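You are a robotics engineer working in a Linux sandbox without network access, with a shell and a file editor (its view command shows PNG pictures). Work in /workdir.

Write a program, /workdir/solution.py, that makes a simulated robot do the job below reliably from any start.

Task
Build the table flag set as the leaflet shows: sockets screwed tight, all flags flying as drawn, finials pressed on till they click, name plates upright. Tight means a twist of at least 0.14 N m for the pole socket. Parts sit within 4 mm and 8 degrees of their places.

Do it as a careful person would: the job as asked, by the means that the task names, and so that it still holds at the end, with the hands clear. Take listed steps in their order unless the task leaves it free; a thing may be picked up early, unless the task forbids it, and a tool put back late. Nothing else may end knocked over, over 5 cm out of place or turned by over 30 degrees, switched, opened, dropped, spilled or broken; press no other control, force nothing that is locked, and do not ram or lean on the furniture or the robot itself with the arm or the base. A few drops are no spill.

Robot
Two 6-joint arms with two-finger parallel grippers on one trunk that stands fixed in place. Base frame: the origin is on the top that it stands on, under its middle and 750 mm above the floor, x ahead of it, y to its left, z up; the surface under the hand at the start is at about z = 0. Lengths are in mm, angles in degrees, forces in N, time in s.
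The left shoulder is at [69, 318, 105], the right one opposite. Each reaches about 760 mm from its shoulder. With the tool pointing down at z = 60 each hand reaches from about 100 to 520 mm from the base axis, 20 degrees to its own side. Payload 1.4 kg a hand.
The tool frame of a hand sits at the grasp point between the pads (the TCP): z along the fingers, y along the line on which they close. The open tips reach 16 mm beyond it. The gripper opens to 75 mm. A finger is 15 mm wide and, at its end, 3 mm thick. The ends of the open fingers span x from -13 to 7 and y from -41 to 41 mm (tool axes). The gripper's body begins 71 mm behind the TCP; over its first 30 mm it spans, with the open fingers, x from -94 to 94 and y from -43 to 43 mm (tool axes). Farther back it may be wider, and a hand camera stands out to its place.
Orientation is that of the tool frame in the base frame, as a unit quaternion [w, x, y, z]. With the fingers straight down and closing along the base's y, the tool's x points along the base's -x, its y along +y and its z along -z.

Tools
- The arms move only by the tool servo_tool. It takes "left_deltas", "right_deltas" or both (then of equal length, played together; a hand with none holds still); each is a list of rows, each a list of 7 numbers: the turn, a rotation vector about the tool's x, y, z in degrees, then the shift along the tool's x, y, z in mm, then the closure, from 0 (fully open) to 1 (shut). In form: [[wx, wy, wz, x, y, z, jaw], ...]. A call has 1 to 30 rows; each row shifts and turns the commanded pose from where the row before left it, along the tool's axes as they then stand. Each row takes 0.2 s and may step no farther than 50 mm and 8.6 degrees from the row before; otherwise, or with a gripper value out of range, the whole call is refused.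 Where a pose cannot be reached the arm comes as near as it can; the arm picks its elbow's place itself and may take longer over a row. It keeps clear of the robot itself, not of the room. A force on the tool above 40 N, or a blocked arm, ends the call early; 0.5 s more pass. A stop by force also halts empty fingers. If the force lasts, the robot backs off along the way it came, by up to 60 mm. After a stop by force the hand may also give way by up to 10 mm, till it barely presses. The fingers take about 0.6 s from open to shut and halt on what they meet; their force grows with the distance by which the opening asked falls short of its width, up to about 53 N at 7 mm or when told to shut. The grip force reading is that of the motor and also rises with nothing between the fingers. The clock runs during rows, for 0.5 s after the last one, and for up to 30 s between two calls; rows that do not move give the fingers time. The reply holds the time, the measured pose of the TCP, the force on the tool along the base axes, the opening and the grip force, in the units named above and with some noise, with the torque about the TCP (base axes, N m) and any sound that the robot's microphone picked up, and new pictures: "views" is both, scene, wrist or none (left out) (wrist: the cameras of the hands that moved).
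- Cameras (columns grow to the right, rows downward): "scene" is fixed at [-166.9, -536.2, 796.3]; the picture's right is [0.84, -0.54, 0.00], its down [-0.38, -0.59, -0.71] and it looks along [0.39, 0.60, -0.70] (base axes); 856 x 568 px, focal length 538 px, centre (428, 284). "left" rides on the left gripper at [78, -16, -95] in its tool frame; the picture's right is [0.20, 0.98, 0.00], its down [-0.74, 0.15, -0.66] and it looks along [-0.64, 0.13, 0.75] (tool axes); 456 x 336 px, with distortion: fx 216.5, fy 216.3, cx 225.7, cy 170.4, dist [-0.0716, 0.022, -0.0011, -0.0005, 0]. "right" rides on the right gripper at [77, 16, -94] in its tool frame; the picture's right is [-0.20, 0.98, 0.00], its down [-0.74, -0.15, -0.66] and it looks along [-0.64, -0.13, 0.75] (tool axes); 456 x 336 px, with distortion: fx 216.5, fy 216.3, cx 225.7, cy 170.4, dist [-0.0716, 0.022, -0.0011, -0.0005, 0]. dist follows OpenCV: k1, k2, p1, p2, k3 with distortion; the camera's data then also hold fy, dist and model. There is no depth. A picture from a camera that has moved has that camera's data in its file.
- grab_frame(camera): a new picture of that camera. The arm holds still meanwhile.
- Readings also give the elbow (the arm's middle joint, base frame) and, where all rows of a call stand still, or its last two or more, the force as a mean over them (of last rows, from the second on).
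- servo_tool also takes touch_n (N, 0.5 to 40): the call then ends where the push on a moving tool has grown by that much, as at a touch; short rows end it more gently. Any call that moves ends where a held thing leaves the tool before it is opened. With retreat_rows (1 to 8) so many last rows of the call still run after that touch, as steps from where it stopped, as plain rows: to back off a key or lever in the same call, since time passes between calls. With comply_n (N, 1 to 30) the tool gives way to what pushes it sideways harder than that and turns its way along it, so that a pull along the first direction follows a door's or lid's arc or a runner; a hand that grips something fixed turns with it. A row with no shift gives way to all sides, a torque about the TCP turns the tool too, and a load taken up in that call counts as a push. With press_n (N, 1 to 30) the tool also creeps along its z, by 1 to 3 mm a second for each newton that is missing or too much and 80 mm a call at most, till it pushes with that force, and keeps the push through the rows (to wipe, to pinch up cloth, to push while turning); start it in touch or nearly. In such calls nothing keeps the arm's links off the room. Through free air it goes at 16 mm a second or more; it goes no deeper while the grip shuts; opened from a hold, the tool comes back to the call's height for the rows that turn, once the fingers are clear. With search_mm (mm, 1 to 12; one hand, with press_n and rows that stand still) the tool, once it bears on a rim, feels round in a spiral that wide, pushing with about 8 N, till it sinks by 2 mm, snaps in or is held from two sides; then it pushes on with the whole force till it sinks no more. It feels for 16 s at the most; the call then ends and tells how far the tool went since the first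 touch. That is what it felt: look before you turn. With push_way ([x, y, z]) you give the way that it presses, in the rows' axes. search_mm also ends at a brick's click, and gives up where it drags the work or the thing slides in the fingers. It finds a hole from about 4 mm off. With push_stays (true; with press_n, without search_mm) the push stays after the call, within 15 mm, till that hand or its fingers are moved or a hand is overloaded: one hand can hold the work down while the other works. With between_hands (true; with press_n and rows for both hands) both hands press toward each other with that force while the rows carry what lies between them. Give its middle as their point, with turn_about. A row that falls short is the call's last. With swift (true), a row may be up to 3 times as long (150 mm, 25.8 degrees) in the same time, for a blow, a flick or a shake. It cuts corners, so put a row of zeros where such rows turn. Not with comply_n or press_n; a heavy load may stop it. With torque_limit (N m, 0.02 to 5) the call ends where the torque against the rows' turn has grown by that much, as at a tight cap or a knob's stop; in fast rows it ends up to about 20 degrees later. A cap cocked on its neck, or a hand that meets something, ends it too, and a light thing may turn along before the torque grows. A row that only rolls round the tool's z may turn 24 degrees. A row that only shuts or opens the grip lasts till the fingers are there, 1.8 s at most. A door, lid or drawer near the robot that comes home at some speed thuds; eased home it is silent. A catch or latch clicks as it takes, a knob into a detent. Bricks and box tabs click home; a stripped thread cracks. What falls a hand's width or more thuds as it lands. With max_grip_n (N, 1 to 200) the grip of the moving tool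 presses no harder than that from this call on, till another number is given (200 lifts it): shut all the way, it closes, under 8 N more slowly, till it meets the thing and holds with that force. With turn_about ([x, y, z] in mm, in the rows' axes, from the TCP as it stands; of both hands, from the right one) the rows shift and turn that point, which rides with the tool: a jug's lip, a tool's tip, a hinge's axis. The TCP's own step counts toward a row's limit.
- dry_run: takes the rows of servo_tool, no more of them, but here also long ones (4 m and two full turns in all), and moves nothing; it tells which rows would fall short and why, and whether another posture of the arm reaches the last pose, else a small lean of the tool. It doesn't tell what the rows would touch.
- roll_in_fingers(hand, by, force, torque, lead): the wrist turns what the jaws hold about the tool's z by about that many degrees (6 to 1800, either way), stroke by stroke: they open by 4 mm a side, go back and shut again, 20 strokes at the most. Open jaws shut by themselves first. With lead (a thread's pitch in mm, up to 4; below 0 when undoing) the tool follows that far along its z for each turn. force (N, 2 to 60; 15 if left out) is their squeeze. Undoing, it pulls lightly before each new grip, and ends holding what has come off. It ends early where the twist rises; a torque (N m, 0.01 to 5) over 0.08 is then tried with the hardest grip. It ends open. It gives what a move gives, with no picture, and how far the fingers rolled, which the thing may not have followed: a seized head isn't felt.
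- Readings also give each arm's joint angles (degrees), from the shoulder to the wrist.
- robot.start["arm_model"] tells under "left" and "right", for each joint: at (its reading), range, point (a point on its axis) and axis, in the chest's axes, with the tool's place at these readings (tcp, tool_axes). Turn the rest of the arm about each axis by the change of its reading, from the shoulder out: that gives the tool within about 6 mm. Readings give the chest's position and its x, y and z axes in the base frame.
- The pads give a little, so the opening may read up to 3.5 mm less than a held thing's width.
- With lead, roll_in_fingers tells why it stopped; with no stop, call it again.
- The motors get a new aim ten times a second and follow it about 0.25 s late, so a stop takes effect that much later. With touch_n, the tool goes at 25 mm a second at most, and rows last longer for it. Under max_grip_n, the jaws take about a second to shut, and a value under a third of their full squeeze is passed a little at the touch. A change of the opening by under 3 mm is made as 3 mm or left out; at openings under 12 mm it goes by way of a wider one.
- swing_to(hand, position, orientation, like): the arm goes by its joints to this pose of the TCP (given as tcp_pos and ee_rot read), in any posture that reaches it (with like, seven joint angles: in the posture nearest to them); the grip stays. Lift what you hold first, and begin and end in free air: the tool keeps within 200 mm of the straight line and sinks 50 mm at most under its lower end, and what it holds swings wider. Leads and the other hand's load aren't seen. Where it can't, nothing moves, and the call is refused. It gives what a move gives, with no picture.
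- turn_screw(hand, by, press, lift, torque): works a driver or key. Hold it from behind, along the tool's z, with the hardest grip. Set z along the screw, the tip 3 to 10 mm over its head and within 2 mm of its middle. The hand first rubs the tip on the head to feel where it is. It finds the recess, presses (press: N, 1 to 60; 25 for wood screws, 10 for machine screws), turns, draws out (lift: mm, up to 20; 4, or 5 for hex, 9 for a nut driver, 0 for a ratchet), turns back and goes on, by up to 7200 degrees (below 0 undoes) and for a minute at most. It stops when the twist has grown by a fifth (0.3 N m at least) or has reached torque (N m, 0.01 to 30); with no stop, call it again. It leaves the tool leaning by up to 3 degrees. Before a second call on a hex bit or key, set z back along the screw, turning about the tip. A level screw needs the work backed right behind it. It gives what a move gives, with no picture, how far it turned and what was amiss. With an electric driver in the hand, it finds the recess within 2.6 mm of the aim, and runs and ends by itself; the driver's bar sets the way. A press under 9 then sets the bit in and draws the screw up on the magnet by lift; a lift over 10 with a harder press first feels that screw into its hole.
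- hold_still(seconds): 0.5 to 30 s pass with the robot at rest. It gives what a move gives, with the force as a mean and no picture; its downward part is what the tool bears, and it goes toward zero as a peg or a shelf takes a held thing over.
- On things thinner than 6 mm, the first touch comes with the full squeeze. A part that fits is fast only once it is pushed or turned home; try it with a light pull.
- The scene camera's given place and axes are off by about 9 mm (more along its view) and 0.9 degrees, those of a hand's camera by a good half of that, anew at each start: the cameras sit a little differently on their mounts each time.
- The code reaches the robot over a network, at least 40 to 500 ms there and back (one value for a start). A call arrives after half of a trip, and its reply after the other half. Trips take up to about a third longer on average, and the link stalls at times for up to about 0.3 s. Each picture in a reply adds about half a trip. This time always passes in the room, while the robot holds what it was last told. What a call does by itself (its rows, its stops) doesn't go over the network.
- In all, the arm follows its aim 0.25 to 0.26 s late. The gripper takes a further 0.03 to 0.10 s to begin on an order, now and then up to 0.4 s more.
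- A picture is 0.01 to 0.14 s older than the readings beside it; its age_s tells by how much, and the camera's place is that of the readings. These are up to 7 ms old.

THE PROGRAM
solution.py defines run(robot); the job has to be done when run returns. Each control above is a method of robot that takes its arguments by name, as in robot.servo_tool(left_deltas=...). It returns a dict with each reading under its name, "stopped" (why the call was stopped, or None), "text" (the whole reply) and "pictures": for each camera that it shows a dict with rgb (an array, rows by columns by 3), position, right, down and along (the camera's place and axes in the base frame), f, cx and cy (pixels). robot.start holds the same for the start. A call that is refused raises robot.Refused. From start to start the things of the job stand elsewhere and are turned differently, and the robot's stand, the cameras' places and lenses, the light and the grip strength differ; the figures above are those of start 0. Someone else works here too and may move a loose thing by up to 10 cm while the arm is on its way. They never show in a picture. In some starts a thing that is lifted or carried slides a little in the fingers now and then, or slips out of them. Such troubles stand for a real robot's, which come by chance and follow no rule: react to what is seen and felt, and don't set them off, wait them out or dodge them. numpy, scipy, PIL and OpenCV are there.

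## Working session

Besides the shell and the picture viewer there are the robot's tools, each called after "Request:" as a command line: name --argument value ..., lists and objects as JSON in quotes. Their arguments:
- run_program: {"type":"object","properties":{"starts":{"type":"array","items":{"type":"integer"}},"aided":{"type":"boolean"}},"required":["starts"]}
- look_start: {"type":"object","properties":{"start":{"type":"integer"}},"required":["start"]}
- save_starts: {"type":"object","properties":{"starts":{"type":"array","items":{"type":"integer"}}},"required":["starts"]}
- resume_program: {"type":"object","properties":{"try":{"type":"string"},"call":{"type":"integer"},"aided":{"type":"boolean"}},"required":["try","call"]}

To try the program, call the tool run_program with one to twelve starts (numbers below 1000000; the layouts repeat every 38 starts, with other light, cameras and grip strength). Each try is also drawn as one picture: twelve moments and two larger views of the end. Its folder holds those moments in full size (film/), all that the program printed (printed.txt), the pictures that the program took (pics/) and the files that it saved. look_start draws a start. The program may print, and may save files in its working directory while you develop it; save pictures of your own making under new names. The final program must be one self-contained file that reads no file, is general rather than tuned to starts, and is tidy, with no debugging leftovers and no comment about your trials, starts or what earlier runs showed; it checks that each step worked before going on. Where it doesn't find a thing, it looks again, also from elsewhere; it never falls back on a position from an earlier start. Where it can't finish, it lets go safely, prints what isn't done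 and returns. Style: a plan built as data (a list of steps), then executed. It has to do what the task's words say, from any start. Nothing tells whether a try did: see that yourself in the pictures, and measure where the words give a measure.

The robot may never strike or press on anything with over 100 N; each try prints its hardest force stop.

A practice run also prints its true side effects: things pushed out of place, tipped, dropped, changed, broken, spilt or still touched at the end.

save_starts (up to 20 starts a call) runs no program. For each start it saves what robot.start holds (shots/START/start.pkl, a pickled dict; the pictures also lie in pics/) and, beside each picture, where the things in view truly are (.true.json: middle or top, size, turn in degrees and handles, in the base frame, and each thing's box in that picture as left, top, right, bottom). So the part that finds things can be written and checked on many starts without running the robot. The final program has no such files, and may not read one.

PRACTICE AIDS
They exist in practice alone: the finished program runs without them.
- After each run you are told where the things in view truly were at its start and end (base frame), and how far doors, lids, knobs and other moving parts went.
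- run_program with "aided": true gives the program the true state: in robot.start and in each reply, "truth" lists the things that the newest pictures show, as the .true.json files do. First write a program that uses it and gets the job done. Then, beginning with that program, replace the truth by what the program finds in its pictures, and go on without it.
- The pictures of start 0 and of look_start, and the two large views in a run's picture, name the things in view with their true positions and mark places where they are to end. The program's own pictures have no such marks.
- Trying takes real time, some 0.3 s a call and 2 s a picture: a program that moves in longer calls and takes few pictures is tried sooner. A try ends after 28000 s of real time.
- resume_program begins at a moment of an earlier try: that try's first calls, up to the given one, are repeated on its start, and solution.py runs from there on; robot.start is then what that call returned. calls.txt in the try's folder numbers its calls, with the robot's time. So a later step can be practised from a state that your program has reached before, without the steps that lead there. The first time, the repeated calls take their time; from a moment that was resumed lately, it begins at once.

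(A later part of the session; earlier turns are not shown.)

```bash
cd /workdir && cat src/l_handling.py
```

```text
# ---------------------------------------------------------------- finding a part again

def look_round(cell, point, distance, count, views=(), **options):
    """The given views of a point and so many more, each from another side."""
    views = list(views)
    for _ in range(count):
        views.append(cell.look_at(point, distance, apart_from=views, **options))
    return views


def alike(one, other, kind):
    """Whether two poses of a kind of thing are about the same."""
    axis = [kind.middle, kind.middle + (0, 0, 15), kind.middle + (15 * (kind.size[X] > kind.size[Y] + 1), 0, 0)]
    return length(carry(one, axis) - carry(other, axis)).max() < 6


def carrier(cell, thing):
    """The board that a thing stands or lies on, if any."""
    feet = carry(thing.pose, thing.kind.corners)
    return next((board for board in cell.all(POLE_BOARD, FLAG_BOARD) if board is not thing and board.distance(feet).min() < 3), None)


def locate(cell, thing):
    """Finds a thing afresh from near, and gives the views. If it is not where it was, the hands look ever farther round."""
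    kind, others, board = thing.kind, cell.others(thing), carrier(cell, thing)
    for _ in range(3):
        spot, views, reach = thing.middle(), [], 10 + 0.4 * kind.size.max()
        for count in (2, 1, 1):
            views = look_round(cell, spot, 150 + 0.4 * kind.size.max(), count, views, skip=[thing])
            known = fit_thing(kind, thing.pose, views, others)
            racked = kind in (POLE, *PLATES) and known.support > 0.6
            found = [known] + ([] if racked else search(kind, views, spot - reach, spot + reach, others))
            if not any(seen.support > 0.75 for seen in found):
                found += second_opinions(max(found, key=Thing.merit), views, others)
            best = max(found, key=lambda seen: seen.merit() + 0.06 * (seen is known))
            print(f"    {kind.name} scores {best.score:.2f} {best.support:.2f} (known {known.score:.2f} {known.support:.2f}), {length(best.middle() - spot):.1f} mm from where it was, lean {lean(best.pose):.0f}")
            if best.score < 0.2 or best.support > 0.7 and (len(views) > 2 or best.score > SURE and alike(best.pose, thing.pose, kind)):
                break
        if (best.score > 0.6 * SURE and kind.colours or best.support > 0.6) and length(best.middle() - spot) < 2 * reach:
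            reversed_pole = kind is POLE and best.pose[:3, Z] @ thing.pose[:3, Z] < -0.5  # its ends look all but alike
            thing.pose, thing.score = best.pose @ (shift(z=kind.size[Z] + 3.4) @ turn(X, 180) if reversed_pole else np.eye(4)), best.score
            if kind is FLAGS[0]:
                thing.pose = stars_up(thing, [view.without(cell.all(*FLAGS[1:])) for view in views])
            return views
        print(f"the {kind.name} is not where it was")
        if board and not kind.colours:
            find_again(cell, board)
            board = None
            continue
        cell.views = look_round(cell, spot, 290, 2)
        found = search(kind, cell.views + views, spot - 170, spot + 170, others)
        if not found or found[0].score < 0.6 * SURE:
            cell.things = others
            try:
                found = find_for_sure(cell, kind, 1, *TABLE)
            finally:
                cell.things = others + [thing]
        thing.pose, cell.views = found[0].pose, []
    raise Trouble(f"the {kind.name} doesn't show clearly")


def move_along(cell, stand, to):
    """Sets the base or a board to a new pose, with all that is on it."""
    change = twist(untwist(to @ inverse(stand.pose)))
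    load = cell.mounted.values() if stand is cell.base else [thing for thing in cell.loose(*PARTS) if carrier(cell, thing) is stand]
    for thing in (stand, *load):
        thing.pose = change @ thing.pose


def find_again(cell, stand):
    """Looks for the base or a board that has been moved; a board is taken to have turned the least that its outline allows."""
    known = stand.pose
    try:
        locate(cell, stand)
    finally:
        found, stand.pose = stand.pose, known
    half_turn = 180 * (stand is not cell.base and abs(wrap(heading(found) - heading(known))) > 90)
    move_along(cell, stand, found @ turn(Z, half_turn))


def sight_stand(cell, stand, views, point):
    """The base or a board as the views show it near a point."""
    def fitted(aside):
        return fit_thing(stand.kind, shift(*stand.pose[:2, 3]) @ turn(Z, heading(stand.pose)) @ shift(*aside), views, cell.others(stand),
                         (3, 3, 0.8, 0.15, 0.15, 0.6), (6, 4, 3, 2), carry(inverse(stand.pose), [point])[0])

    seen = fitted((0, 0))
    if seen.support < 0.75:
        other = max(map(fitted, ((-7, 0), (7, 0), (-15, 0), (15, 0), (0, -7), (0, 7))), key=lambda seen: np.nan_to_num(seen.support))
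        seen = other if other.support > seen.support + 0.1 else seen
    print(f"    {stand.kind.name} seen {seen.score:.2f} {seen.support:.2f}", carry(seen.pose @ inverse(stand.pose), [point])[0] - point, offset(seen.pose, stand.pose)[3:])
    return seen


def confirm(cell, thing, view, views):
    """Checks in a new view that a thing is still where the older views showed it, and refines its pose."""
    slack, others = (1.5, 1.5, 1.5, 3, 3, 3), cell.others(thing)
    seen = fit_thing(thing.kind, thing.pose, [view], others, slack, (4, 3, 2))
    before = thing.pose
    if seen.support < (0.3 if cell.troubles else 0.42) and seen.score < 0.8 * min(thing.score, SURE):
        raise Trouble(f"the {thing.kind.name} has moved ({seen.score:.2f} {seen.support:.2f})")
    thing.pose = fit_thing(thing.kind, thing.pose, [view, *views], others, slack, (3, 2, 2)).pose
    print(f"    confirmed {seen.score:.2f} {seen.support:.2f}", offset(thing.pose, before))


# ---------------------------------------------------------------- taking and setting down

def gripping(arm):
    return max(arm.grips.width - (4.5 if arm.grips.width > 6 else 2.6), 0.25) < arm.width < arm.grips.width + 2.5


def check_grip(arm):
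    """Looks how the held thing sits between the pads, and gives the picture."""
    view, thing = arm.look().moved(np.eye(4), 0.05), arm.held
    if arm.width < min(arm.grips.width / 5, 1.5):
        arm.held, thing.pose = None, shift(z=12 - thing.middle()[Z]) @ thing.pose
        raise Trouble(f"the {thing.kind.name} is not between the fingers")
    if thing.kind is not POLE:  # the camera looks along a pole, and can't tell how it leans
        fit_grasp(arm, [view])
    return view


def likely_turns(kind, start, views, angles):
    """The two turns of a pose about its own z, well apart, that go best with the colours in the views."""
    poses = start @ turn(Z, angles)
    scores = agreement(kind, poses, views)
    return [poses[scores.argmax()], poses[np.where(np.abs(wrap(angles - angles[scores.argmax()])) > 14, scores, -9).argmax()]]


def fit_grasp(arm, views):
    """Sets the held thing to where the views show it, and tells how well they do."""
    kind, before, rolls = arm.held.kind, inverse(arm.grasp), arm.grips.rolls
    frame = turn(Y, -np.degrees(np.arctan2(before[X, Z], before[Z, Z])))  # y along the closing line, z along the part
    pivot = carry(arm.grasp, [(-2, 0, 7)])[0] * (not rolls, not rolls, 1)
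    views = [view.moved(frame @ inverse(arm.tool), view.sway) for view in views]

    def fitted(start, prior, loose=1.0, aside=np.zeros(6)):
        slack = np.array((1.2 * loose, 0.4, 1.2 * loose, 1, 2.5 * loose, 5 if rolls else 1))
        start = nudge(start @ shift(*pivot), aside) @ shift(*-pivot)
        return fit_outline(kind.drawn, start, views, slack, reaches=(4, 3, 2, 2), prior=prior, pivot=pivot)

    starts = [frame @ before]
    if rolls:
        starts += likely_turns(kind, starts[0], views, np.arange(-60, 61, 3))
    prior = frame @ inverse(arm.taken)
    fits = [fitted(start, prior @ turn(Z, rolls * heading(inverse(prior) @ start))) for start in starts]
    best = max(fits, key=lambda fit: fit.support * ramp(fit.count, 0, fits[0].count + 1) + 0.03 * (fit is fits[0]))
    start = best.pose
    if best.support < 0.75:
        slides = np.concatenate([np.column_stack(grid((-4, 0, 4), [0], (-8, -4, 0, 4, 8), [0], (-10, 0, 10), [0])),
                                 np.column_stack(grid((-3, 3), [0], (-3, 3), [0], range(30, 331, 25), [0]))])
        slid = max((fitted(start, None, 2, slide) for slide in slides), key=lambda fit: fit.support * min(fit.count / max(best.count, 1), 1))
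        if slid.support > best.support + 0.12:
            print(f"the {kind.name} has slid in the fingers ({best.support:.2f})")
            best, arm.taken = slid, inverse(slid.pose) @ frame
    print(f"    in hand: width {arm.width:.1f} support {best.support:.2f} n {best.count}", offset(best.pose @ shift(*pivot), frame @ before @ shift(*pivot)), best.spread)
    arm.grasp = twist(untwist(inverse(best.pose) @ frame))
    arm.held.pose = arm.tool @ inverse(arm.grasp)
    return best.support


def side_views(cell, arm, earlier):
    """Pictures of the held part's foot from the other hand, placed by where they show this hand.

    One is enough if the last of the earlier views looks at the foot from the side, too."""
    part, views = arm.held, []
    foot, hand = part.pose[:3, 3], gripper_pieces(arm.tool, arm.width)
    solids = [Solid(carry(T, solid.corners), solid.colour) for solid, T in hand + [(solid, part.pose) for solid in part.kind.drawn]]
    slanting = earlier[-1].shows([foot - 10 * UP]) > 0.5 and unit(earlier[-1].camera[:3, 3] - foot)[Z] < 0.8
    cell.busy = arm
    try:
        for _ in range(3):
            view = cell.look_at(foot, 165, skip=[part], square_to=(earlier + views)[-1], elevation=25)
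            fit = fit_outline(solids, best_shift(solids, np.eye(4), [view], 10), [view], (3, 3, 3, 0.05, 0.05, 0.05), reaches=(4, 3, 2), pivot=foot)
            print(f"    side view {fit.support:.2f} n {fit.count}", fit.pose[:3, 3], "way", unit(view.camera[:3, 3] - foot))
            views += [view.moved(inverse(fit.pose), 0.4).behind(arm)] * (fit.support > 0.4)
            if len(views) + slanting >= 2:
                break
    except Trouble as trouble:
        print(trouble)
    try:
        cell.park(cell.other(arm))
    finally:
        cell.busy = None
    return views


def close_on(arm, thing, grips, grasp):
    """Shuts the fingers on a thing that lies about as planned between them; the pads bring it into their middle."""
    arm.set_opening(0, max_grip_n=grips.force)
    arm.grips = grips
    if not gripping(arm):
        width = arm.width
        arm.set_opening(grips.opening)
        raise Trouble(f"the fingers missed the {thing.kind.name} and shut to {width:.0f} mm")
    arm.held, arm.riders, arm.grasp = thing, {}, grasp @ twist(untwist(inverse(thing.pose @ grasp) @ arm.tool) * (1, 0, 1, 0, 1, 0))
    arm.taken = arm.grasp


def let_go(arm):
    arm.held = None
    arm.set_opening(arm.grips.opening)


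def withdraw(arm, by=APPROACH):
    """Draws the hand back along its fingers, as far as its joints allow."""
    tools = arm.tool @ shift(z=np.linspace(0, -by, 9))
    arm.glide(tools[np.cumprod(arm.leeway(arm.solve(tools[1:])) > 0).sum()], 8)


def take_hold(arm, thing, move):
    """Goes the last stretch to a thing, and shuts the fingers on it."""
    tool = thing.pose @ move.grasp
    arm.glide(tool @ shift(z=-19), 8)
    arm.line_up(tool @ shift(z=-10), tool[:3, Z], 1.1)
    arm.glide(tool @ shift(z=move.grips.press), 4)
    print("    pick miss", offset(arm.tool, tool))
    if length(offset(arm.tool, tool)[3:]) > 2.2 or length(offset(arm.tool, tool)[:3]) > 9:
        raise Trouble(f"the hand doesn't get square to the {thing.kind.name}")
    close_on(arm, thing, move.grips, move.grasp)


def pick(cell, thing, move, views, rise):
    """Takes a thing and lifts it; if its board comes up with it, both are set back."""
    arm, board = move.arm, carrier(cell, thing)
    thing.missed += (thing.pose @ move.grasp,)
    cell.go(arm, arm.solve(thing.pose @ move.grasp @ shift(z=-APPROACH)), move.grips.opening)
    view = arm.look()
    confirm(cell, thing, view, views)
    board_shows = board and sight_stand(cell, board, [view], thing.middle()).support > 0.6
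    take_hold(arm, thing, move)
    taken = arm.tool
    arm.glide(shift(z=rise) @ taken, 8)
    view = check_grip(arm)
    if board_shows and sight_stand(cell, board, [view], taken[:3, 3]).support < 0.3:
        arm.glide(taken, 4)
        let_go(arm)
        cell.lost.add(board)
        raise Trouble(f"the {thing.kind.name} sticks in its {board.kind.name}")
    thing.missed = thing.missed[:-1]


def set_down(cell, move, rise):
    arm = move.arm
    cell.go(arm, arm.solve(shift(z=rise) @ move.goal @ arm.grasp))
    check_grip(arm)
    tool = move.goal @ arm.grasp
    arm.glide(shift(z=14) @ tool, 8)
    arm.line_up(shift(z=5) @ tool, -UP, 1.5, 2)
    arm.glide(tool, 3)
    print("    set down miss", offset(arm.tool, tool))
    thing = arm.held
    let_go(arm)
    thing.pose = move.resting
    withdraw(arm)


# ---------------------------------------------------------------- pushing with a fingertip

POKES = np.array([turn(Z, towards) @ turn(Y, 180 - tilt) @ turn(Z, roll)
                  for towards in range(0, 360, 20) for tilt in (10, 20, 30, 42, 55) for roll in range(0, 360, 30)])
POKE_RISE, SHOVE = 25.0, 45.0


def touching_poses(faces, postures, dip):
    """For each posture of the shut fingers, the tool's poses as their tips touch upright faces, dipped that far below the top.

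    A face's frame sits on its top edge, and its y points the way of the push."""
    tips = moved_balls(postures, SHUT_FINGERS)
    sunk = -dip - (tips[..., 2] - tips[..., 3]).min(-1)
    tips[..., 2] += sunk[:, None]
    dipped = np.sqrt(np.maximum(tips[..., 3] ** 2 - np.maximum(tips[..., 2], 0) ** 2, 0))
    along, ahead = faces[:, :3, X], faces[:, :3, Y]
    reach = np.where(dipped[..., None] > 0, tips[..., :3] @ ahead.T + dipped[..., None], -np.inf).max(1) + 0.6
    middle = np.average(tips[..., :3], 1, np.broadcast_to(dipped[..., None], tips[..., :3].shape)) @ along.T
    return pose(postures[:, None, :3, :3], faces[:, :3, 3] - middle[..., None] * along - reach[..., None] * ahead + sunk[:, None, None] * UP)


def best_poke(space, paths, most):
    """The cost and the posture of the best of these paths of the tool; only the so many that are easiest to reach are looked at."""
    costs = (180 - lean(paths[:, 0])) / 25 + reach_costs(space.arm, paths.reshape(-1, 4, 4), POKE_RISE).reshape(paths.shape[:2]).max(1)
    paths, costs = cheap_first(paths, costs, most)
    for tools in np.swapaxes(paths, 0, 1):
        free = np.isfinite(costs)
        costs[free] += room_costs(space, tools[free], POKE_RISE) / paths.shape[1]
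    return (costs.min(), pose(paths[costs.argmin(), 0, :3, :3])) if len(costs) else (np.inf, None)


def poke(arm, tools):
    """Comes down to the first pose of a path, pushes along it, and leaves upward."""
    arm.glide(tools[0], 6)
    arm.follow(arm.postures(tools[1:]))
    print("    pushed", offset(arm.tool, tools[-1]))
    arm.glide(shift(*(6 * unit(tools[-2, :3, 3] - tools[-1, :3, 3]) + 2 * UP)) @ arm.tool, 4)
    arm.glide(shift(z=POKE_RISE) @ arm.tool, 8)
    withdraw(arm, 22)


def best_shove(cell, errand):
    """An arm, a path of its tool and the way that a lying thing then goes, for a push to where it is easier to take."""
    thing, others, choices = errand.thing, cell.others(errand.thing), []
    body = carry(thing.pose, thing.kind.solids[0].corners)
    middle, top, height = body.mean(0), body[:, Z].max(), np.ptp(body[:, Z])
    points = np.pad(np.concatenate([thing.kind.corners, thing.kind.balls[:, :3]]), ((0, 0), (0, 1)))
    for face in turn(Z, np.arange(0, 360, 20)):
        way = face[:3, Y]
        slides = pose(position=np.outer(np.linspace(0, SHOVE, 8), way))
        gaps = gap_to_things(moved_balls(shift(z=3) @ slides @ thing.pose, points), others)
        if gaps.min() < min(gaps[0], 1) - 0.7:
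            continue
        behind, found = ((middle - body) @ way).max(), []
        faces = shift(*middle[:2], top) @ face @ shift(y=np.array([-behind - 4, SHOVE - height / 2]))
        for dip, arm in itertools.product((height - 3.5, height - 7, height - 10.5), cell.free_arms()):
            if dip > 1.5 and not any(np.isfinite(cost) for cost, *_ in found if dip < height - 4):
                paths = touching_poses(faces, POKES, dip)
                tips = moved_balls(paths, SHUT_FINGERS)
                paths = paths[(gap_to_things(tips, others).min(1) > 1.5) & (gap_to_things(tips[:, 0], [thing]) > 1)]
                found.append((*best_poke(cell.space(arm, work_hand(arm, 0), [thing]), paths, 300), dip, arm) if len(paths) else (np.inf,))
        cost, *best = min(found, key=lambda choice: choice[0], default=(np.inf,))
        if np.isfinite(cost):
            posture, dip, arm = best
            shoved = Thing(thing.kind, slides[-1] @ thing.pose)
            room = min(other.distance(shoved.middle()[None] + 20 * UP)[0] for other in others if other.kind not in (SOCKET, FINIAL))
            cost += min([14] + [costs.min() for *_, costs in holds(cell, errand, shoved)]) - min(room, 70) / 12 + (height - dip) / 4 + cell.rng.random()
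            first, last = touching_poses(faces, posture[None], dip)[0]
            choices.append((cost, arm, nudge(first, offset(last, first) * np.r_[0, eased(14)][:, None]), slides[-1]))
            print("      shove", heading(face, Y), cost, arm.name, dip, room)
    return min(choices, key=lambda choice: choice[0])[1:] if choices else None


def shove(cell, errand, views):
    """Pushes a thing that no hand gets round to where there is more room; tells whether a finger got to it."""
    thing, choice = errand.thing, best_shove(cell, errand)
    if not choice:
        return False
    (arm, tools, slide), before = choice, thing.middle()
    print("    shove", arm.name, before, slide[:3, 3], 180 - lean(tools[0]))
    cell.go(arm, arm.postures(shift(z=POKE_RISE) @ tools[0]), 0)
    confirm(cell, thing, arm.look(), views)
    tools = shift(*thing.middle() - before) @ tools
    arm.line_up(shift(z=14) @ tools[0], -UP, 1.5, 2)
    thing.pose, thing.missed = slide @ thing.pose, ()
    poke(arm, tools)
    return True


# ---------------------------------------------------------------- getting a part into the right grip

@dataclass
class Errand:
    """A thing that is to get to a goal.

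    move(arm, grips, grasps, costs) gives the cheapest Move there, or None. rests are the ways to leave the thing
    on the table between two grips, from the last to the first: its pose, and the leans at which it may be let go."""
    thing: Thing
    grips: tuple
    rise: float
    move: callable
    rests: tuple = ()


LIFT, LOW_LIFT = 35.0, 20.0
LYING_LEANS = (0, -11, 10, -22, 20)


def holds(cell, errand, thing):
    """The ways in which the thing is held or could be taken, as (arm, grips, grasps, costs)."""
    arm = cell.holder(thing)
    if arm:
        return [(arm, arm.grips, arm.grasp[None], np.zeros(1))]
    rise = errand.rise if thing is errand.thing else LIFT
    options = [(arm, grips, *pick_options(cell, arm, thing, grips, rise, [errand.thing])) for arm in cell.arms for grips in errand.grips]
    return [option for option in options if len(option[2])]


def free_spots(cell, thing):
    """Places on the bare table for a thing, far apart, those with most room and nearest to the base first."""
    room = np.min([other.distance(cell.bare + 5 * UP) for other in cell.others(thing)], 0) - min(thing.kind.size.max() / 2, 50)
    worth = np.minimum(room, 55) - 0.06 * length(cell.bare - cell.base.middle()) - 0.12 * np.abs(cell.bare[:, X] - 290)
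    worth[room < 10] = -np.inf
    while np.isfinite(worth.max()):
        spot = cell.bare[worth.argmax()]
        worth[length(cell.bare - spot) < 70] = -np.inf
        yield spot


def resting_moves(cell, thing, options, rest, leans, drop=0.5):
    """Moves that leave a thing on the table in a certain way, at one free spot after the other."""
    is_round = abs(thing.kind.size[X] - thing.kind.size[Y]) < 1
    upright = is_round and lean(rest) < 10
    spins = np.arange(0, 360, 15) if is_round and not upright and cell.holder(thing) else [0]
    for spot in itertools.islice(free_spots(cell, thing), 8):
        for yaws in np.split(np.arange(0, 360, 15), 1 if upright else 4):
            yaw, tilt, spin = grid(yaws, leans, spins)
            goals = shift(*spot) @ turn(Z, yaw) @ turn(Y, tilt) @ rest @ turn(Z, spin)
            goals[:, 2, 3] += drop - carry(goals, thing.kind.corners)[..., 2].min(1)
            free = gap_to_things(moved_balls(shift(z=12) @ goals, thing.kind.balls), cell.others(thing)) > 9
            move = cheapest(cheapest_move(cell, arm, thing, grips, grasps, costs, goals[free], (tilt[free] / 12) ** 2, LIFT)
                            for arm, grips, grasps, costs in options)
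            if move:
                move.resting = shift(*spot) @ turn(Z, yaw[np.abs(goals - move.goal).sum((1, 2)).argmin()]) @ rest
                yield move


def next_move(cell, errand, thing, stops):
    """The first move of a cheap way to the goal with at most so many stops on the table, at the cost of the whole way."""
    options = holds(cell, errand, thing)
    found = [cheapest(errand.move(*option) for option in options)]
    for later, (rest, leans) in enumerate(errand.rests[:stops] if options else ()):
        if any(found):
            break
        for move in itertools.islice(resting_moves(cell, errand.thing, options, rest, leans), 8):
            onward = next_move(cell, errand, Thing(thing.kind, move.resting), later)
            if onward:
                move.cost += onward.cost + 3
                found.append(move)
            if len(found) > (3 if thing is errand.thing else 1):
                break
    return cheapest(found)


def easiest(cell, errands):
    """Of the errands for parts that are all alike, the one whose part is in hand, or else the one that costs least."""
    def cost(errand):
        move = next_move(cell, errand, errand.thing, len(errand.rests))
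        return (move.cost if move else 50) + 6 * errand.thing.tries

    errands = [errand for errand in errands if cell.holder(errand.thing)] or errands
    return min(errands, key=cost) if len(errands) > 1 else errands[0]


def any_grip(arm, grips, grasps, costs):
    """The move of an errand that has no goal but to get the thing into a hand."""
    return Move(costs.min(), arm, grips, grasps[costs.argmin()], np.eye(4)) if len(costs) else None


def best_meeting(cell, giver, errand, away):
    """A posture in which an arm holds out a thing that it carries, and the other arm's move with it, which begins with a shift away."""
    thing, taker, count, found = errand.thing, cell.other(giver), 4000, []
    carried, tools = giver.load()[thing], pose(Rotation.random(count, cell.rng).as_matrix())
    tools[:, :3, 3] = cell.rng.uniform((200, -60, 140), (380, 60, 280), (count, 3)) - tools[:, :3, :3] @ carry(carried, [thing.kind.middle])[0]
    tools, costs = cheap_first(tools, reach_costs(giver, tools, 0) + 2 * giver.side * tools[:, Y, Z] + 2 * cell.rng.random(count), 300)
    for tool, cost in list(zip(*cheap_first(tools, np.where(cell.space(giver).clearance(giver.solve(tools)) > 20, costs, np.inf), 80))):
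        for grips in errand.grips:
            space = cell.space(taker, gripper_balls(taker.side, grips.opening), [thing], giver.solve(tool))
            takes = tool @ carried @ np.array([grips.tools, shift(*away) @ grips.tools])
            free, costs = cheap_first(np.arange(len(grips.tools)), grips.costs + reach_costs(taker, takes[0], 0) + reach_costs(taker, takes[1], 0), 100)
            for some in takes:
                free, costs = cheap_first(free, costs + room_costs(space, some[free], 0), 100)
            move = errand.move(taker, grips, grips.tools[free], cost + costs)
            found += [(giver.solve(tool), move)] * bool(move)
        if len(found) > 20:
            break
    if not found:
        raise Trouble(f"both hands don't get to the {thing.kind.name}")
    return min(found, key=lambda meeting: meeting[1].cost)


def meet(cell, giver, errand, away=(0, 0, 0)):
    """Has the other hand grip a thing that one hand carries; that one is then busy holding it still."""
    thing, (posture, move) = errand.thing, best_meeting(cell, giver, errand, away)
    print("    meet", giver.name, move.cost, move.grips.width, move.grasp[:3, 3])
    cell.go(giver, posture)
    check_grip(giver)
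    cell.busy, taker = giver, move.arm
    views = [cell.look_at(thing.middle(), 190, skip=[thing], elevation=35)]
    views.append(cell.look_at(thing.middle(), 190, skip=[thing], apart_from=views, elevation=35))
    cell.go(taker, taker.postures(thing.pose @ move.grasp @ shift(z=-APPROACH)), move.grips.opening)
    views = [view.behind(giver) for view in views + [taker.look()]]
    seen = max((fit_thing(thing.kind, start, views, cell.others(thing), (5, 5, 5, 4, 4, 4))
                for start in (thing.pose, best_shift(thing.kind.drawn, thing.pose, views, 14))), key=lambda seen: seen.score)
    print(f"    offered {seen.score:.2f} {seen.support:.2f}", offset(seen.pose, thing.pose))
    if not seen.support > 0.5:
        raise Trouble(f"the {thing.kind.name} is not where the {giver.name} hand holds it out")
    thing.pose = seen.pose
    take_hold(taker, thing, move)


def hand_over(cell, giver):
    """Of two hands that grip the same load, has the busy one let go and leave."""
    let_go(giver)
    withdraw(giver, 50)
    cell.busy = cell.other(giver)
    cell.park(giver)
    cell.busy = None
    check_grip(cell.other(giver))


def fetch(cell, kind, errand_for, k):
    """Gets a part of a kind into a hand, if need be by way of the table, so that it can go to place k; gives that move."""
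    for arm in cell.arms:
        if arm.held is not None and arm.held.kind is not kind:
            put_away(cell, arm)
    errand = easiest(cell, [errand_for(cell, thing, k) for thing in cell.loose(kind)])
    thing = errand.thing
    thing.tries += 1
    helps = 0
    for _ in range(12):
        holder = cell.holder(thing)
        if not holder:
            views = locate(cell, thing)
            thing.pose = squared_up(thing.pose) if kind in (SOCKET, FINIAL, POLE) else thing.pose
        move = next_move(cell, errand, thing, len(errand.rests))
        if (not move or len(thing.missed) > 1) and not holder and helps < 5 and (kind in (SOCKET, FINIAL) or lean(thing.pose) > 45):
            helps += 1
            if shove(cell, errand, views) or lay_down_pole(cell, thing):
                continue
        if not move:
            raise Trouble(f"no way is found to move the {kind.name}")
        print(f"    move: {move.arm.name} cost {move.cost:.1f} w {move.grips.width} grasp at", move.grasp[:3, 3], f"tilt {180 - lean(move.grasp):.0f} goal", move.goal[:3, 3], f"lean {lean(move.goal):.0f}")
        if not holder:
            pick(cell, thing, move, views, errand.rise)
        elif move.resting is None:
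            return move
        else:
            set_down(cell, move, LIFT)
    raise Trouble(f"the {kind.name} can't be got into a fit grip")


def put_away(cell, arm):
    """Leaves what a hand holds on the table."""
    options = [(arm, arm.grips, arm.grasp[None], np.zeros(1))]
    for drop, rest in itertools.product((0.5, 5, 12), arm.held.kind.rests[:0:-1] if arm.held.kind is POLE else arm.held.kind.rests[::-1]):
        for move in resting_moves(cell, arm.held, options, rest, LYING_LEANS, drop):
            return set_down(cell, move, LIFT)
    raise Trouble(f"there is no place to leave the {arm.held.kind.name}")
```

```bash
cd /workdir && cat src/j_moves.py src/n_sockets.py src/r_plates.py src/s_plan.py
```

```text
# ---------------------------------------------------------------- choosing how to hold and move a part

APPROACH = 40.0  # the straight last stretch to a grip, along the fingers
NEEDED = 4.0  # the least room for the hand at its work; the fingertips may come nearer


class Grips:
    """The ways to hold a kind of part: the tool's poses in the part's frame, and what each costs.

    In the given frame, the pads meet the part at (x, 0, height), depth beyond the TCP, and the tool leans by tilt
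    from z toward a heading. The fingers are sent press farther, till they touch what the part lies on; a part that
    rolls may turn round its z as they shut."""

    def __init__(self, kind, width, opening, force, cost, xs, heights, headings, tilts, depths, frame=np.eye(4), press=0.0, rolls=False):
        self.kind, self.width, self.opening, self.force, self.press, self.rolls = kind, width, opening, force, press, rolls
        x, height, tilt, depth = grid(xs, heights, tilts, depths)
        self.tools, self.costs, free = np.zeros((0, 4, 4)), np.zeros(0), None
        for towards in headings:
            tools = frame @ shift(x, 0, height) @ turn(Z, towards) @ turn(Y, 180 - tilt) @ shift(0.3 * (TIP - depth), 0, -depth)
            if free is None or abs(kind.size[X] - kind.size[Y]) > 1:
                free = self.fitting(tools)
            self.tools = np.concatenate([self.tools, tools[free]])
            self.costs = np.concatenate([self.costs, (cost(x, height, tilt, depth) + np.zeros(len(x)))[free]])

    def fitting(self, tools):
        """At which of the tool poses nothing but the pads meets the part."""
        part, free = Thing(self.kind, np.eye(4)), np.ones(len(tools), bool)
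        for gap, back in ((self.width, 0), (self.opening, 0), (self.opening, 12), (self.opening, 30)):
            balls = moved_balls(tools[free] @ shift(z=-back), gripper_balls(1, gap))
            room = part.distance(balls[..., :3].reshape(-1, 3)).reshape(balls.shape[:2]) - balls[..., 3]
            free[free] = (room.min(1) > -0.45) & (room[:, 2 * len(FINGER_BALLS):].min(1) > 5)
        return free


def both_ways(angles):
    return np.outer((1, -1), angles).ravel()


def overhang(tilt, depth):
    """How far a fingertip reaches past the middle of a rod that crosses the pad at that tilt and depth."""
    return (TIP - depth) * np.abs(np.sin(np.radians(tilt))) + 5.7 * np.abs(np.cos(np.radians(tilt)))


@dataclass
class Move:
    cost: float
    arm: Arm
    grips: Grips
    grasp: np.ndarray
    goal: np.ndarray
    resting: np.ndarray = None  # how the thing will lie, if the goal is only a stop on the table


def work_hand(arm, opening):
    """The gripper's balls as it opens for a grip, shrunk toward the tips by what these may come nearer."""
    balls = gripper_balls(arm.side, opening)
    balls[:, 3] -= np.interp(balls[:, 2], (-30, 5), (0, NEEDED - 0.3))
    return balls


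def reach_costs(arm, tools, rise):
    """What it costs to come near the joints' limits at these tool poses, on the way in and above them."""
    postures = arm.solve(np.array([tools, tools @ shift(z=-APPROACH), shift(z=rise) @ tools]))
    leeway, elbow = arm.leeway(postures).min(0), np.nan_to_num(postures[..., 2]).min(0)
    return np.where((leeway > 2.5) & (elbow > 37), 2 * ramp(leeway, 16, 2) ** 2 + 5 * ramp(elbow, 70, 37) ** 2, np.inf)


def push_costs(arm, tools, force):
    """What it costs in the wrist's strain to push down with a force at these tool poses."""
    postures = np.nan_to_num(arm.solve(tools))
    strain = arm.push_offset(postures, force)
    return np.where(arm.leeway(postures + strain) > 0, (np.abs(strain).max(-1) / 20) ** 2, np.inf)


def room_costs(space, tools, rise):
    """What it costs to come near the things round about at these tool poses, on the way in and above them."""
    costs = np.zeros(len(tools))
    for T in (tools, tools @ shift(z=-APPROACH / 2), tools @ shift(z=-APPROACH), shift(z=rise / 2) @ tools, shift(z=rise) @ tools):
        alive = np.flatnonzero(np.isfinite(costs))
        if len(alive):
            room = space.clearance(np.nan_to_num(space.arm.solve(T[alive])))
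            costs[alive] = np.maximum(costs[alive], np.where(room > 1.5, 3 * ramp(room, 16, NEEDED) ** 2 + 6 * ramp(room, NEEDED, 1.5), np.inf))
    return costs


def above_table(tools, hand):
    return (tools[:, 2, :3] @ hand[:, :3].T + tools[:, 2, 3:] - hand[:, 3]).min(1) > NEEDED - 1


def likeness_to(tools, earlier):
    """For each pose of the tool, to how many of some earlier ones it comes near."""
    return sum(np.exp(-length(tools[:, :3, 3] - tool[:3, 3]) / 40 - length(tools[:, :3, Z] - tool[:3, Z]) / 0.5) for tool in earlier)


def pick_options(cell, arm, thing, grips, rise, skip=()):
    """The grips, cheapest first, by which an arm can take a thing and lift it by rise, with their costs."""
    sunk = -gap_to_things(moved_balls(thing.pose, np.pad(thing.kind.corners, ((0, 0), (0, 1)))), cell.all(POLE_BOARD, FLAG_BOARD, LEADS))
    tools, hand = shift(z=np.clip(sunk, 0, 3)) @ thing.pose @ grips.tools, work_hand(arm, grips.opening)
    alive = np.flatnonzero((np.abs(tools[:, 2, Y]) < 0.55) & (tools[:, 2, Z] < 0.2) & above_table(tools, hand))
    costs = grips.costs[alive] + reach_costs(arm, tools[alive], rise) + 8 * tools[alive, 2, Y] ** 2
    costs += 7 * likeness_to(tools[alive], thing.missed)
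    alive, costs = cheap_first(alive, costs, 900)
    alive, costs = cheap_first(alive, costs + room_costs(cell.space(arm, hand, [thing, *skip]), tools[alive], rise), 400)
    return grips.tools[alive], costs


def cheapest_move(cell, arm, thing, grips, grasps, costs, goals, goal_costs, rise, skip=(), force=0):
    """The best pair of one of the grasps and one of the goals, where the thing comes down from rise above it."""
    if not len(grasps) or not len(goals):
        return None
    goal, grasp = grid(np.arange(len(goals)), np.arange(len(grasps)))
    totals = costs[grasp] + (goal_costs + np.zeros(len(goals)))[goal]
    order, space, best = np.argsort(totals, kind="stable"), cell.space(arm, work_hand(arm, grips.opening), [thing, *skip]), None
    for pairs in np.array_split(order, len(order) // 3000 + 1):
        if best is not None and totals[pairs[0]] > best.cost - 0.3:
            break
        pairs = pairs[above_table(goals[goal[pairs]] @ grasps[grasp[pairs]], space.hand)]
        tools = goals[goal[pairs]] @ grasps[grasp[pairs]]
        sums = totals[pairs] + reach_costs(arm, tools, rise) + (push_costs(arm, tools, force) if force else 0) + 4 * likeness_to(tools, thing.failed)
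        pairs, sums = cheap_first(pairs, sums, 600)
        for first in range(0, len(pairs), 100):
            if best is not None and sums[first] > best.cost - 0.3:
                break
            batch = pairs[first:first + 100]
            tools = goals[goal[batch]] @ grasps[grasp[batch]]
            full = sums[first:first + 100] + room_costs(space, tools, rise)
            if force:
                strained = arm.solve(tools) + arm.push_offset(arm.solve(tools), force)
                full[space.gaps(strained)[:, 1] < 0] = np.inf
            if full.min() < (np.inf if best is None else best.cost):
                best = Move(full.min(), arm, grips, grasps[grasp[batch[full.argmin()]]], goals[goal[batch[full.argmin()]]])
    return best


def cheapest(moves):
    return min((move for move in moves if move is not None), key=lambda move: move.cost, default=None)


def all_round(at, step=15):
    """A pose, turned to every heading about its own z."""
    return at @ turn(Z, np.arange(0, 360, step))


def squared_up(T):
    """The pose of a round part, turned about its own z till its y is level and its x points down."""
    return T @ turn(Z, np.degrees(np.arctan2(-T[2, Y], -T[2, X])))


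# ---------------------------------------------------------------- sockets

ROUND = np.arange(0, 360, 15)
SOCKET_GRIPS = Grips(SOCKET, 17.3, 31, 25, lambda x, height, tilt, depth: ((height - 29) / 7) ** 2 + (tilt / 60) ** 2 + ((depth - 6) / 7) ** 2
                     + 4 * ramp(height - overhang(90 - np.abs(tilt), depth), 20.5, 14.5),
                     [0], (22, 26, 30, 34), ROUND, np.arange(-135, 136, 7.5), (2, 6, 9.5, 12.5))
SOCKET_END_GRIPS = Grips(SOCKET, 38, 50, 25, lambda x, height, tilt, depth: 2 + ((depth - 6) / 7) ** 2,
                         [0], [0], (0, 180), np.arange(-180, 180, 7.5), (2, 6, 9.5), shift(z=19) @ turn(X, 90))
SOCKET_RESTS = ((SOCKET.rests[0], (0, 8, -8, 15, -15, 22, -22, 28, -28)), (SOCKET.rests[1], LYING_LEANS))
SOCKET_SEATED = 22.0
STROKE_STEP, STROKE_OPENING = 7.5, 36.0
THREAD_TURNS = 5.3
TIGHT = 0.24  # N m, well above what is asked


def socket_errand(cell, socket, k):
    def move(arm, grips, grasps, costs):
        fit = (lean(grasps) > 115) & (grips is SOCKET_GRIPS)
        return cheapest_move(cell, arm, socket, grips, grasps[fit], costs[fit], all_round(seat(cell, STUDS[k], SOCKET_SEATED)), 0, LIFT)

    return Errand(socket, (SOCKET_GRIPS, SOCKET_END_GRIPS), LOW_LIFT, move, SOCKET_RESTS)


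def place_socket(cell, k):
    move = fetch(cell, SOCKET, socket_errand, k)
    socket = move.arm.held
    move.goal = seat(cell, STUDS[k], SOCKET_SEATED) @ turn(Z, heading(inverse(cell.base.pose) @ move.goal))
    Insertion(cell, move, cell.base, STUD_TOP + 1.5 - SOCKET_SEATED, (1.4, 1.4), 7).run()
    push(move.arm, 4)
    print("    pushed to", (inverse(seat(cell, STUDS[k], 0)) @ socket.pose)[:3, 3])
    let_go(move.arm)
    socket.pose, cell.mounted[SOCKET, k] = seat(cell, STUDS[k], SOCKET_SEATED + 2), socket
    withdraw(move.arm, 30)


def best_stroke(cell, socket):
    """The arm, and the tool's poses in the socket's frame, for a long clockwise stroke with the tool near upright."""
    choices = []
    for arm, tilt in itertools.product(cell.arms, (0, 12, -12, 25, -25, 40, 55)):
        grasps = turn(Z, np.arange(720, 0, -STROKE_STEP)) @ shift(z=35) @ turn(Y, 180 - tilt) @ shift(2.5, 0, -6)
        tools = socket.pose @ grasps
        costs = reach_costs(arm, tools, 10)
        near = np.isfinite(costs)
        costs[near] += room_costs(cell.space(arm, work_hand(arm, STROKE_OPENING), [socket]), tools[near], 10)
        for rows, first in itertools.product(range(5, 28, 2), range(len(grasps) // 2)):
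            choices.append((60 / rows + abs(tilt) / 12 + 0.6 * costs[first:first + rows].mean(), arm, grasps[first:first + rows]))
    cost, arm, grasps = min(choices, key=lambda choice: choice[0])
    if not np.isfinite(cost):
        raise Trouble("no hand gets round the socket")
    return arm, grasps


def screw_socket(cell, k):
    """Turns the socket stroke by stroke till it seats, and on with the hardest grip till strokes end early at a high twist, again and again."""
    socket = cell.mounted[SOCKET, k]
    arm, grasps = best_stroke(cell, socket)
    print("    stroke", arm.name, len(grasps), 180 - lean(grasps[0]))
    arm.grips, turned, halts, rise = SOCKET_GRIPS, 0, [], 0

    def round_socket(angles):
        return arm.postures(shift(z=rise) @ socket.pose @ turn(Z, -np.asarray(angles)) @ grasps[0])

    cell.go(arm, arm.postures(socket.pose @ grasps[0] @ shift(z=-30)), STROKE_OPENING)
    sight_base(cell, [arm.look()], socket.pose[:3, 3])
    arm.line_up(socket.pose @ grasps[0] @ shift(z=-18), (socket.pose @ grasps[0])[:3, Z], 1.5, 2)
    arm.glide(socket.pose @ grasps[0], 6)
    while True:
        hard = any(halts[-2:]) or turned > THREAD_TURNS * 360
        for _ in range(3):
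            arm.settle(round_socket(0))
            arm.set_opening(0, max_grip_n=200 if hard else 20)
            if gripping(arm):
                break
            rise += 4 if arm.width > SOCKET_GRIPS.width else -4  # the pads met the flange, or nothing
            arm.set_opening(STROKE_OPENING)
            arm.follow(round_socket([0, 0]))
        if not gripping(arm) or turned > (THREAD_TURNS + 2) * 360:
            raise Trouble("the socket doesn't screw onto its stud")
        aims, arm.way = arm.aims_for(round_socket(np.arange(2, 45, 2) if any(halts[-1:]) else STROKE_STEP * np.arange(1, len(grasps))))
        stop = arm.drive(aims, torque_limit=TIGHT if hard else 0.15)
        stroke = wrap(-heading(inverse(socket.pose) @ arm.tool @ inverse(grasps[0])) - 120) + 120
        print(f"    turned {stroke:.0f} stop {bool(stop)} w {arm.width:.1f}", arm.reply[arm.name + "_wrist_torque"], (inverse(socket.pose) @ arm.tool @ inverse(grasps[0]))[:3, 3])
        arm.set_opening(STROKE_OPENING)
        if stop and "torque" not in stop:
            raise Trouble(f"the {arm.name} arm was stopped: {stop}")
        halts.append(bool(stop) * (1 + (hard and stroke < 35) + 2 * (hard and stroke < 16)))
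        if sum(halts[-4:]) >= 6:
            break
        turned += max(stroke, 30)
        arm.follow(round_socket(np.linspace(stroke, 0, int(abs(stroke) / 8) + 2)[1:]))
        if len(halts) % 3 == 0:
            sight_base(cell, [arm.look()], socket.pose[:3, 3])
    socket.pose = seat(cell, STUDS[k], SOCKET_SEATED)
    withdraw(arm, 30)


def fit_socket(cell, k):
    if (SOCKET, k) in cell.mounted:
        check_seat(cell, SOCKET, k)
    else:
        place_socket(cell, k)
    screw_socket(cell, k)


# ---------------------------------------------------------------- name plates

PLATE_GRIPS = Grips(PLATES[0], 3.8, 18, 45, lambda x, height, tilt, depth: (x / 25) ** 2 + (tilt / 50) ** 2,
                    (-28, -14, 0, 14, 28), [25], (0, 180), np.arange(-80, 81, 10), [8])
PLATE_SEATED = 22.0
DIP = 7.0  # degrees by which a plate's first corner goes ahead
LEVELLING = ((2, DIP), (2, 4), (2, 1), (1, -1, 2), (1, -1, -2), (0, 0))  # mm on toward the slot's end, degrees of dip and of yaw


def plate_errand(cell, plate, k):
    back, half_turn = grid((0, 3, 5.5, 8, 11), (0, 180))
    goals = seat(cell, SLOTS[k], SLOT_TOP) @ turn(X, back) @ shift(z=PLATE_SEATED - SLOT_TOP) @ turn(Z, half_turn)

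    def move(arm, grips, grasps, costs):
        return cheapest_move(cell, arm, plate, grips, grasps, costs, goals, (back / 6) ** 2, LIFT)

    return Errand(plate, (PLATE_GRIPS,), LIFT, move)


def stand_plate(cell, k):
    """Dips one corner of a name plate into its slot, slides it to the slot's end, and lowers the other corner."""
    if (PLATES[k], k) in cell.mounted:
        return check_seat(cell, PLATES[k], k)
    plate = cell.all(PLATES[k])[0]
    if not next_move(cell, plate_errand(cell, plate, k), plate, 0):
        fly_flag(cell, 2 * k, 15, 50)  # its cloth may be in the hand's way; the last step swings it home
    move = fetch(cell, PLATES[k], plate_errand, k)
    arm, level = move.arm, inverse(cell.base.pose) @ move.goal
    corner = np.sign((arm.grasp @ arm.build.camera)[X, 3]) * np.array([45, 0, 0])

    def dipped(along, angle, yaw=0):
        return cell.base.pose @ level @ shift(*corner + along * unit(corner)) @ turn(Z, yaw) @ turn(Y, np.sign(corner[X]) * angle) @ shift(*-corner)

    move.goal = dipped(-8, DIP)
    Insertion(cell, move, cell.base, SLOT_TOP - PLATE_SEATED, (5, 1.3), 6).run()
    level = level @ shift(y=carry(inverse(dipped(0, 0)) @ plate.pose, [corner])[0, Y])
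    for slide in (6, 10, 13):
        push(arm, 0, shift(z=3) @ dipped(slide, DIP) @ arm.grasp)
        end = (carry(inverse(dipped(0, 0)) @ plate.pose, [corner])[0] - corner) @ unit(corner)
        print("    slid", slide, end, offset(arm.tool, dipped(0, 0) @ arm.grasp))
        for along, *angles in LEVELLING:
            push(arm, 7, dipped(end + along, *angles) @ arm.grasp, max_grip_n=20)
            print("    pushed to", (along, *angles), offset(arm.tool, dipped(0, 0) @ arm.grasp), arm.width)
        proud = arm.tool[2, 3] - (dipped(0, 0) @ arm.grasp)[2, 3]
        if proud < 1:
            break
    if proud > 3:
        raise Trouble(f"the {plate.kind.name} doesn't go down into its slot")
    push(arm, 0)
    let_go(arm)
    plate.pose, cell.mounted[plate.kind, k] = seat(cell, SLOTS[k], PLATE_SEATED), plate
    withdraw(arm)
    check_seat(cell, plate.kind, k, arm.look())


# ---------------------------------------------------------------- the plan

@dataclass(eq=False)
class Step:
    """One piece of the job, and the kind of part and the place that it is about.

    Stages come in the leaflet's order; within a stage, the order is free."""
    stage: int
    text: str
    action: callable
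    kind: Kind = None
    place: int = None
    done: bool = False
    troubles: int = 0


def make_plan():
    places = list(enumerate(("China", "office", "Germany")))
    return [Step(0, "look round", survey),
            Step(1, "find the parts", take_stock),
            Step(2, "pull apart any flags that are stuck together", untangle_flags),
            *(Step(3, f"screw the {name} socket tight", fit_socket, SOCKET, k) for k, name in places),
            *(Step(4, f"stand the {name} pole in its socket", place_pole, POLE, k) for k, name in places),
            *(Step(5, f"fly the {name} flag", fit_flag, FLAGS[k], k) for k, name in places[::-1]),
            *(Step(6, f"press on the {name} finial", press_finial, FINIAL, k) for k, name in places),
            *(Step(7, f"stand the {kind.name} in its slot", stand_plate, kind, k) for k, kind in enumerate(PLATES)),
            Step(8, "check that all flags still fly as drawn", check_flags)]


MOST_TROUBLES = 6


def attempt(robot, text, action, *arguments):
    """Does something, and tells whether it worked."""
    try:
        action(*arguments)
        return True
    except (Trouble, robot.Refused, ArithmeticError, LookupError, ValueError) as trouble:
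        print(f"{text}: {trouble}")
        return False


def back_off(cell, arm):
    """Takes a hand out of its work, the way it came, and sees what it still holds."""
    tight = cell.space(arm).clearance(arm.joints)[0] < 8
    if arm.held is not None and gripping(arm):
        if tight:
            arm.glide(shift(z=np.clip(arm.arrived[2, 3] - arm.tool[2, 3], 12, 100)) @ arm.tool, 4)
    elif tight:
        if arm.held is None and arm.opening == 0 and arm.width > 3:
            let_go(arm)
        withdraw(arm, 30)
    if arm.held is not None:
        check_grip(arm)


def recover(cell, afresh):
    """Gets ready for another try after trouble; to begin afresh, the hands put down what they hold."""
    cell.busy, cell.zones = None, []
    for arm in cell.arms:
        attempt(cell.robot, "back off", back_off, cell, arm)
    for thing in list(cell.lost):
        seats = [place for place, part in cell.mounted.items() if part is thing]
        attempt(cell.robot, f"find the {thing.kind.name}", *((check_seat, cell, *seats[0]) if seats else (find_again, cell, thing)))
    cell.lost.clear()
    for arm in cell.arms:
        if arm.held is not None and afresh(arm.held):
            attempt(cell.robot, "put the part down", put_away, cell, arm)


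def open_steps(cell, steps):
    """The steps still to do, the next one first. A part that has left its seat opens its step again."""
    held = [arm.held.kind for arm in cell.arms if arm.held]
    return sorted((step for step in steps if not step.done or step.kind and (step.kind, step.place) not in cell.mounted),
                  key=lambda step: (step.stage, step.kind not in held, step.troubles))


def carry_out(cell, steps):
    while (step := next(iter(open_steps(cell, steps)), None)) and step.troubles < MOST_TROUBLES:
        cell.troubles = step.troubles
        step.done = attempt(cell.robot, step.text, step.action, cell, *[step.place] * bool(step.kind))
        if not step.done:
            step.troubles += 1
            recover(cell, lambda part: step.troubles % 2 == 0 and part.kind in (SOCKET, FINIAL, *FLAGS))


def clear_hands(cell):
    recover(cell, lambda part: True)
    for arm in cell.arms:
        attempt(cell.robot, "park", cell.park, arm)


def run(robot):
    cell, steps = Cell(robot), make_plan()
    carry_out(cell, steps)
    clear_hands(cell)
    left = [step.text for step in open_steps(cell, steps)]
    print("not done: " + "; ".join(left) if left else "the flag set is built")
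```

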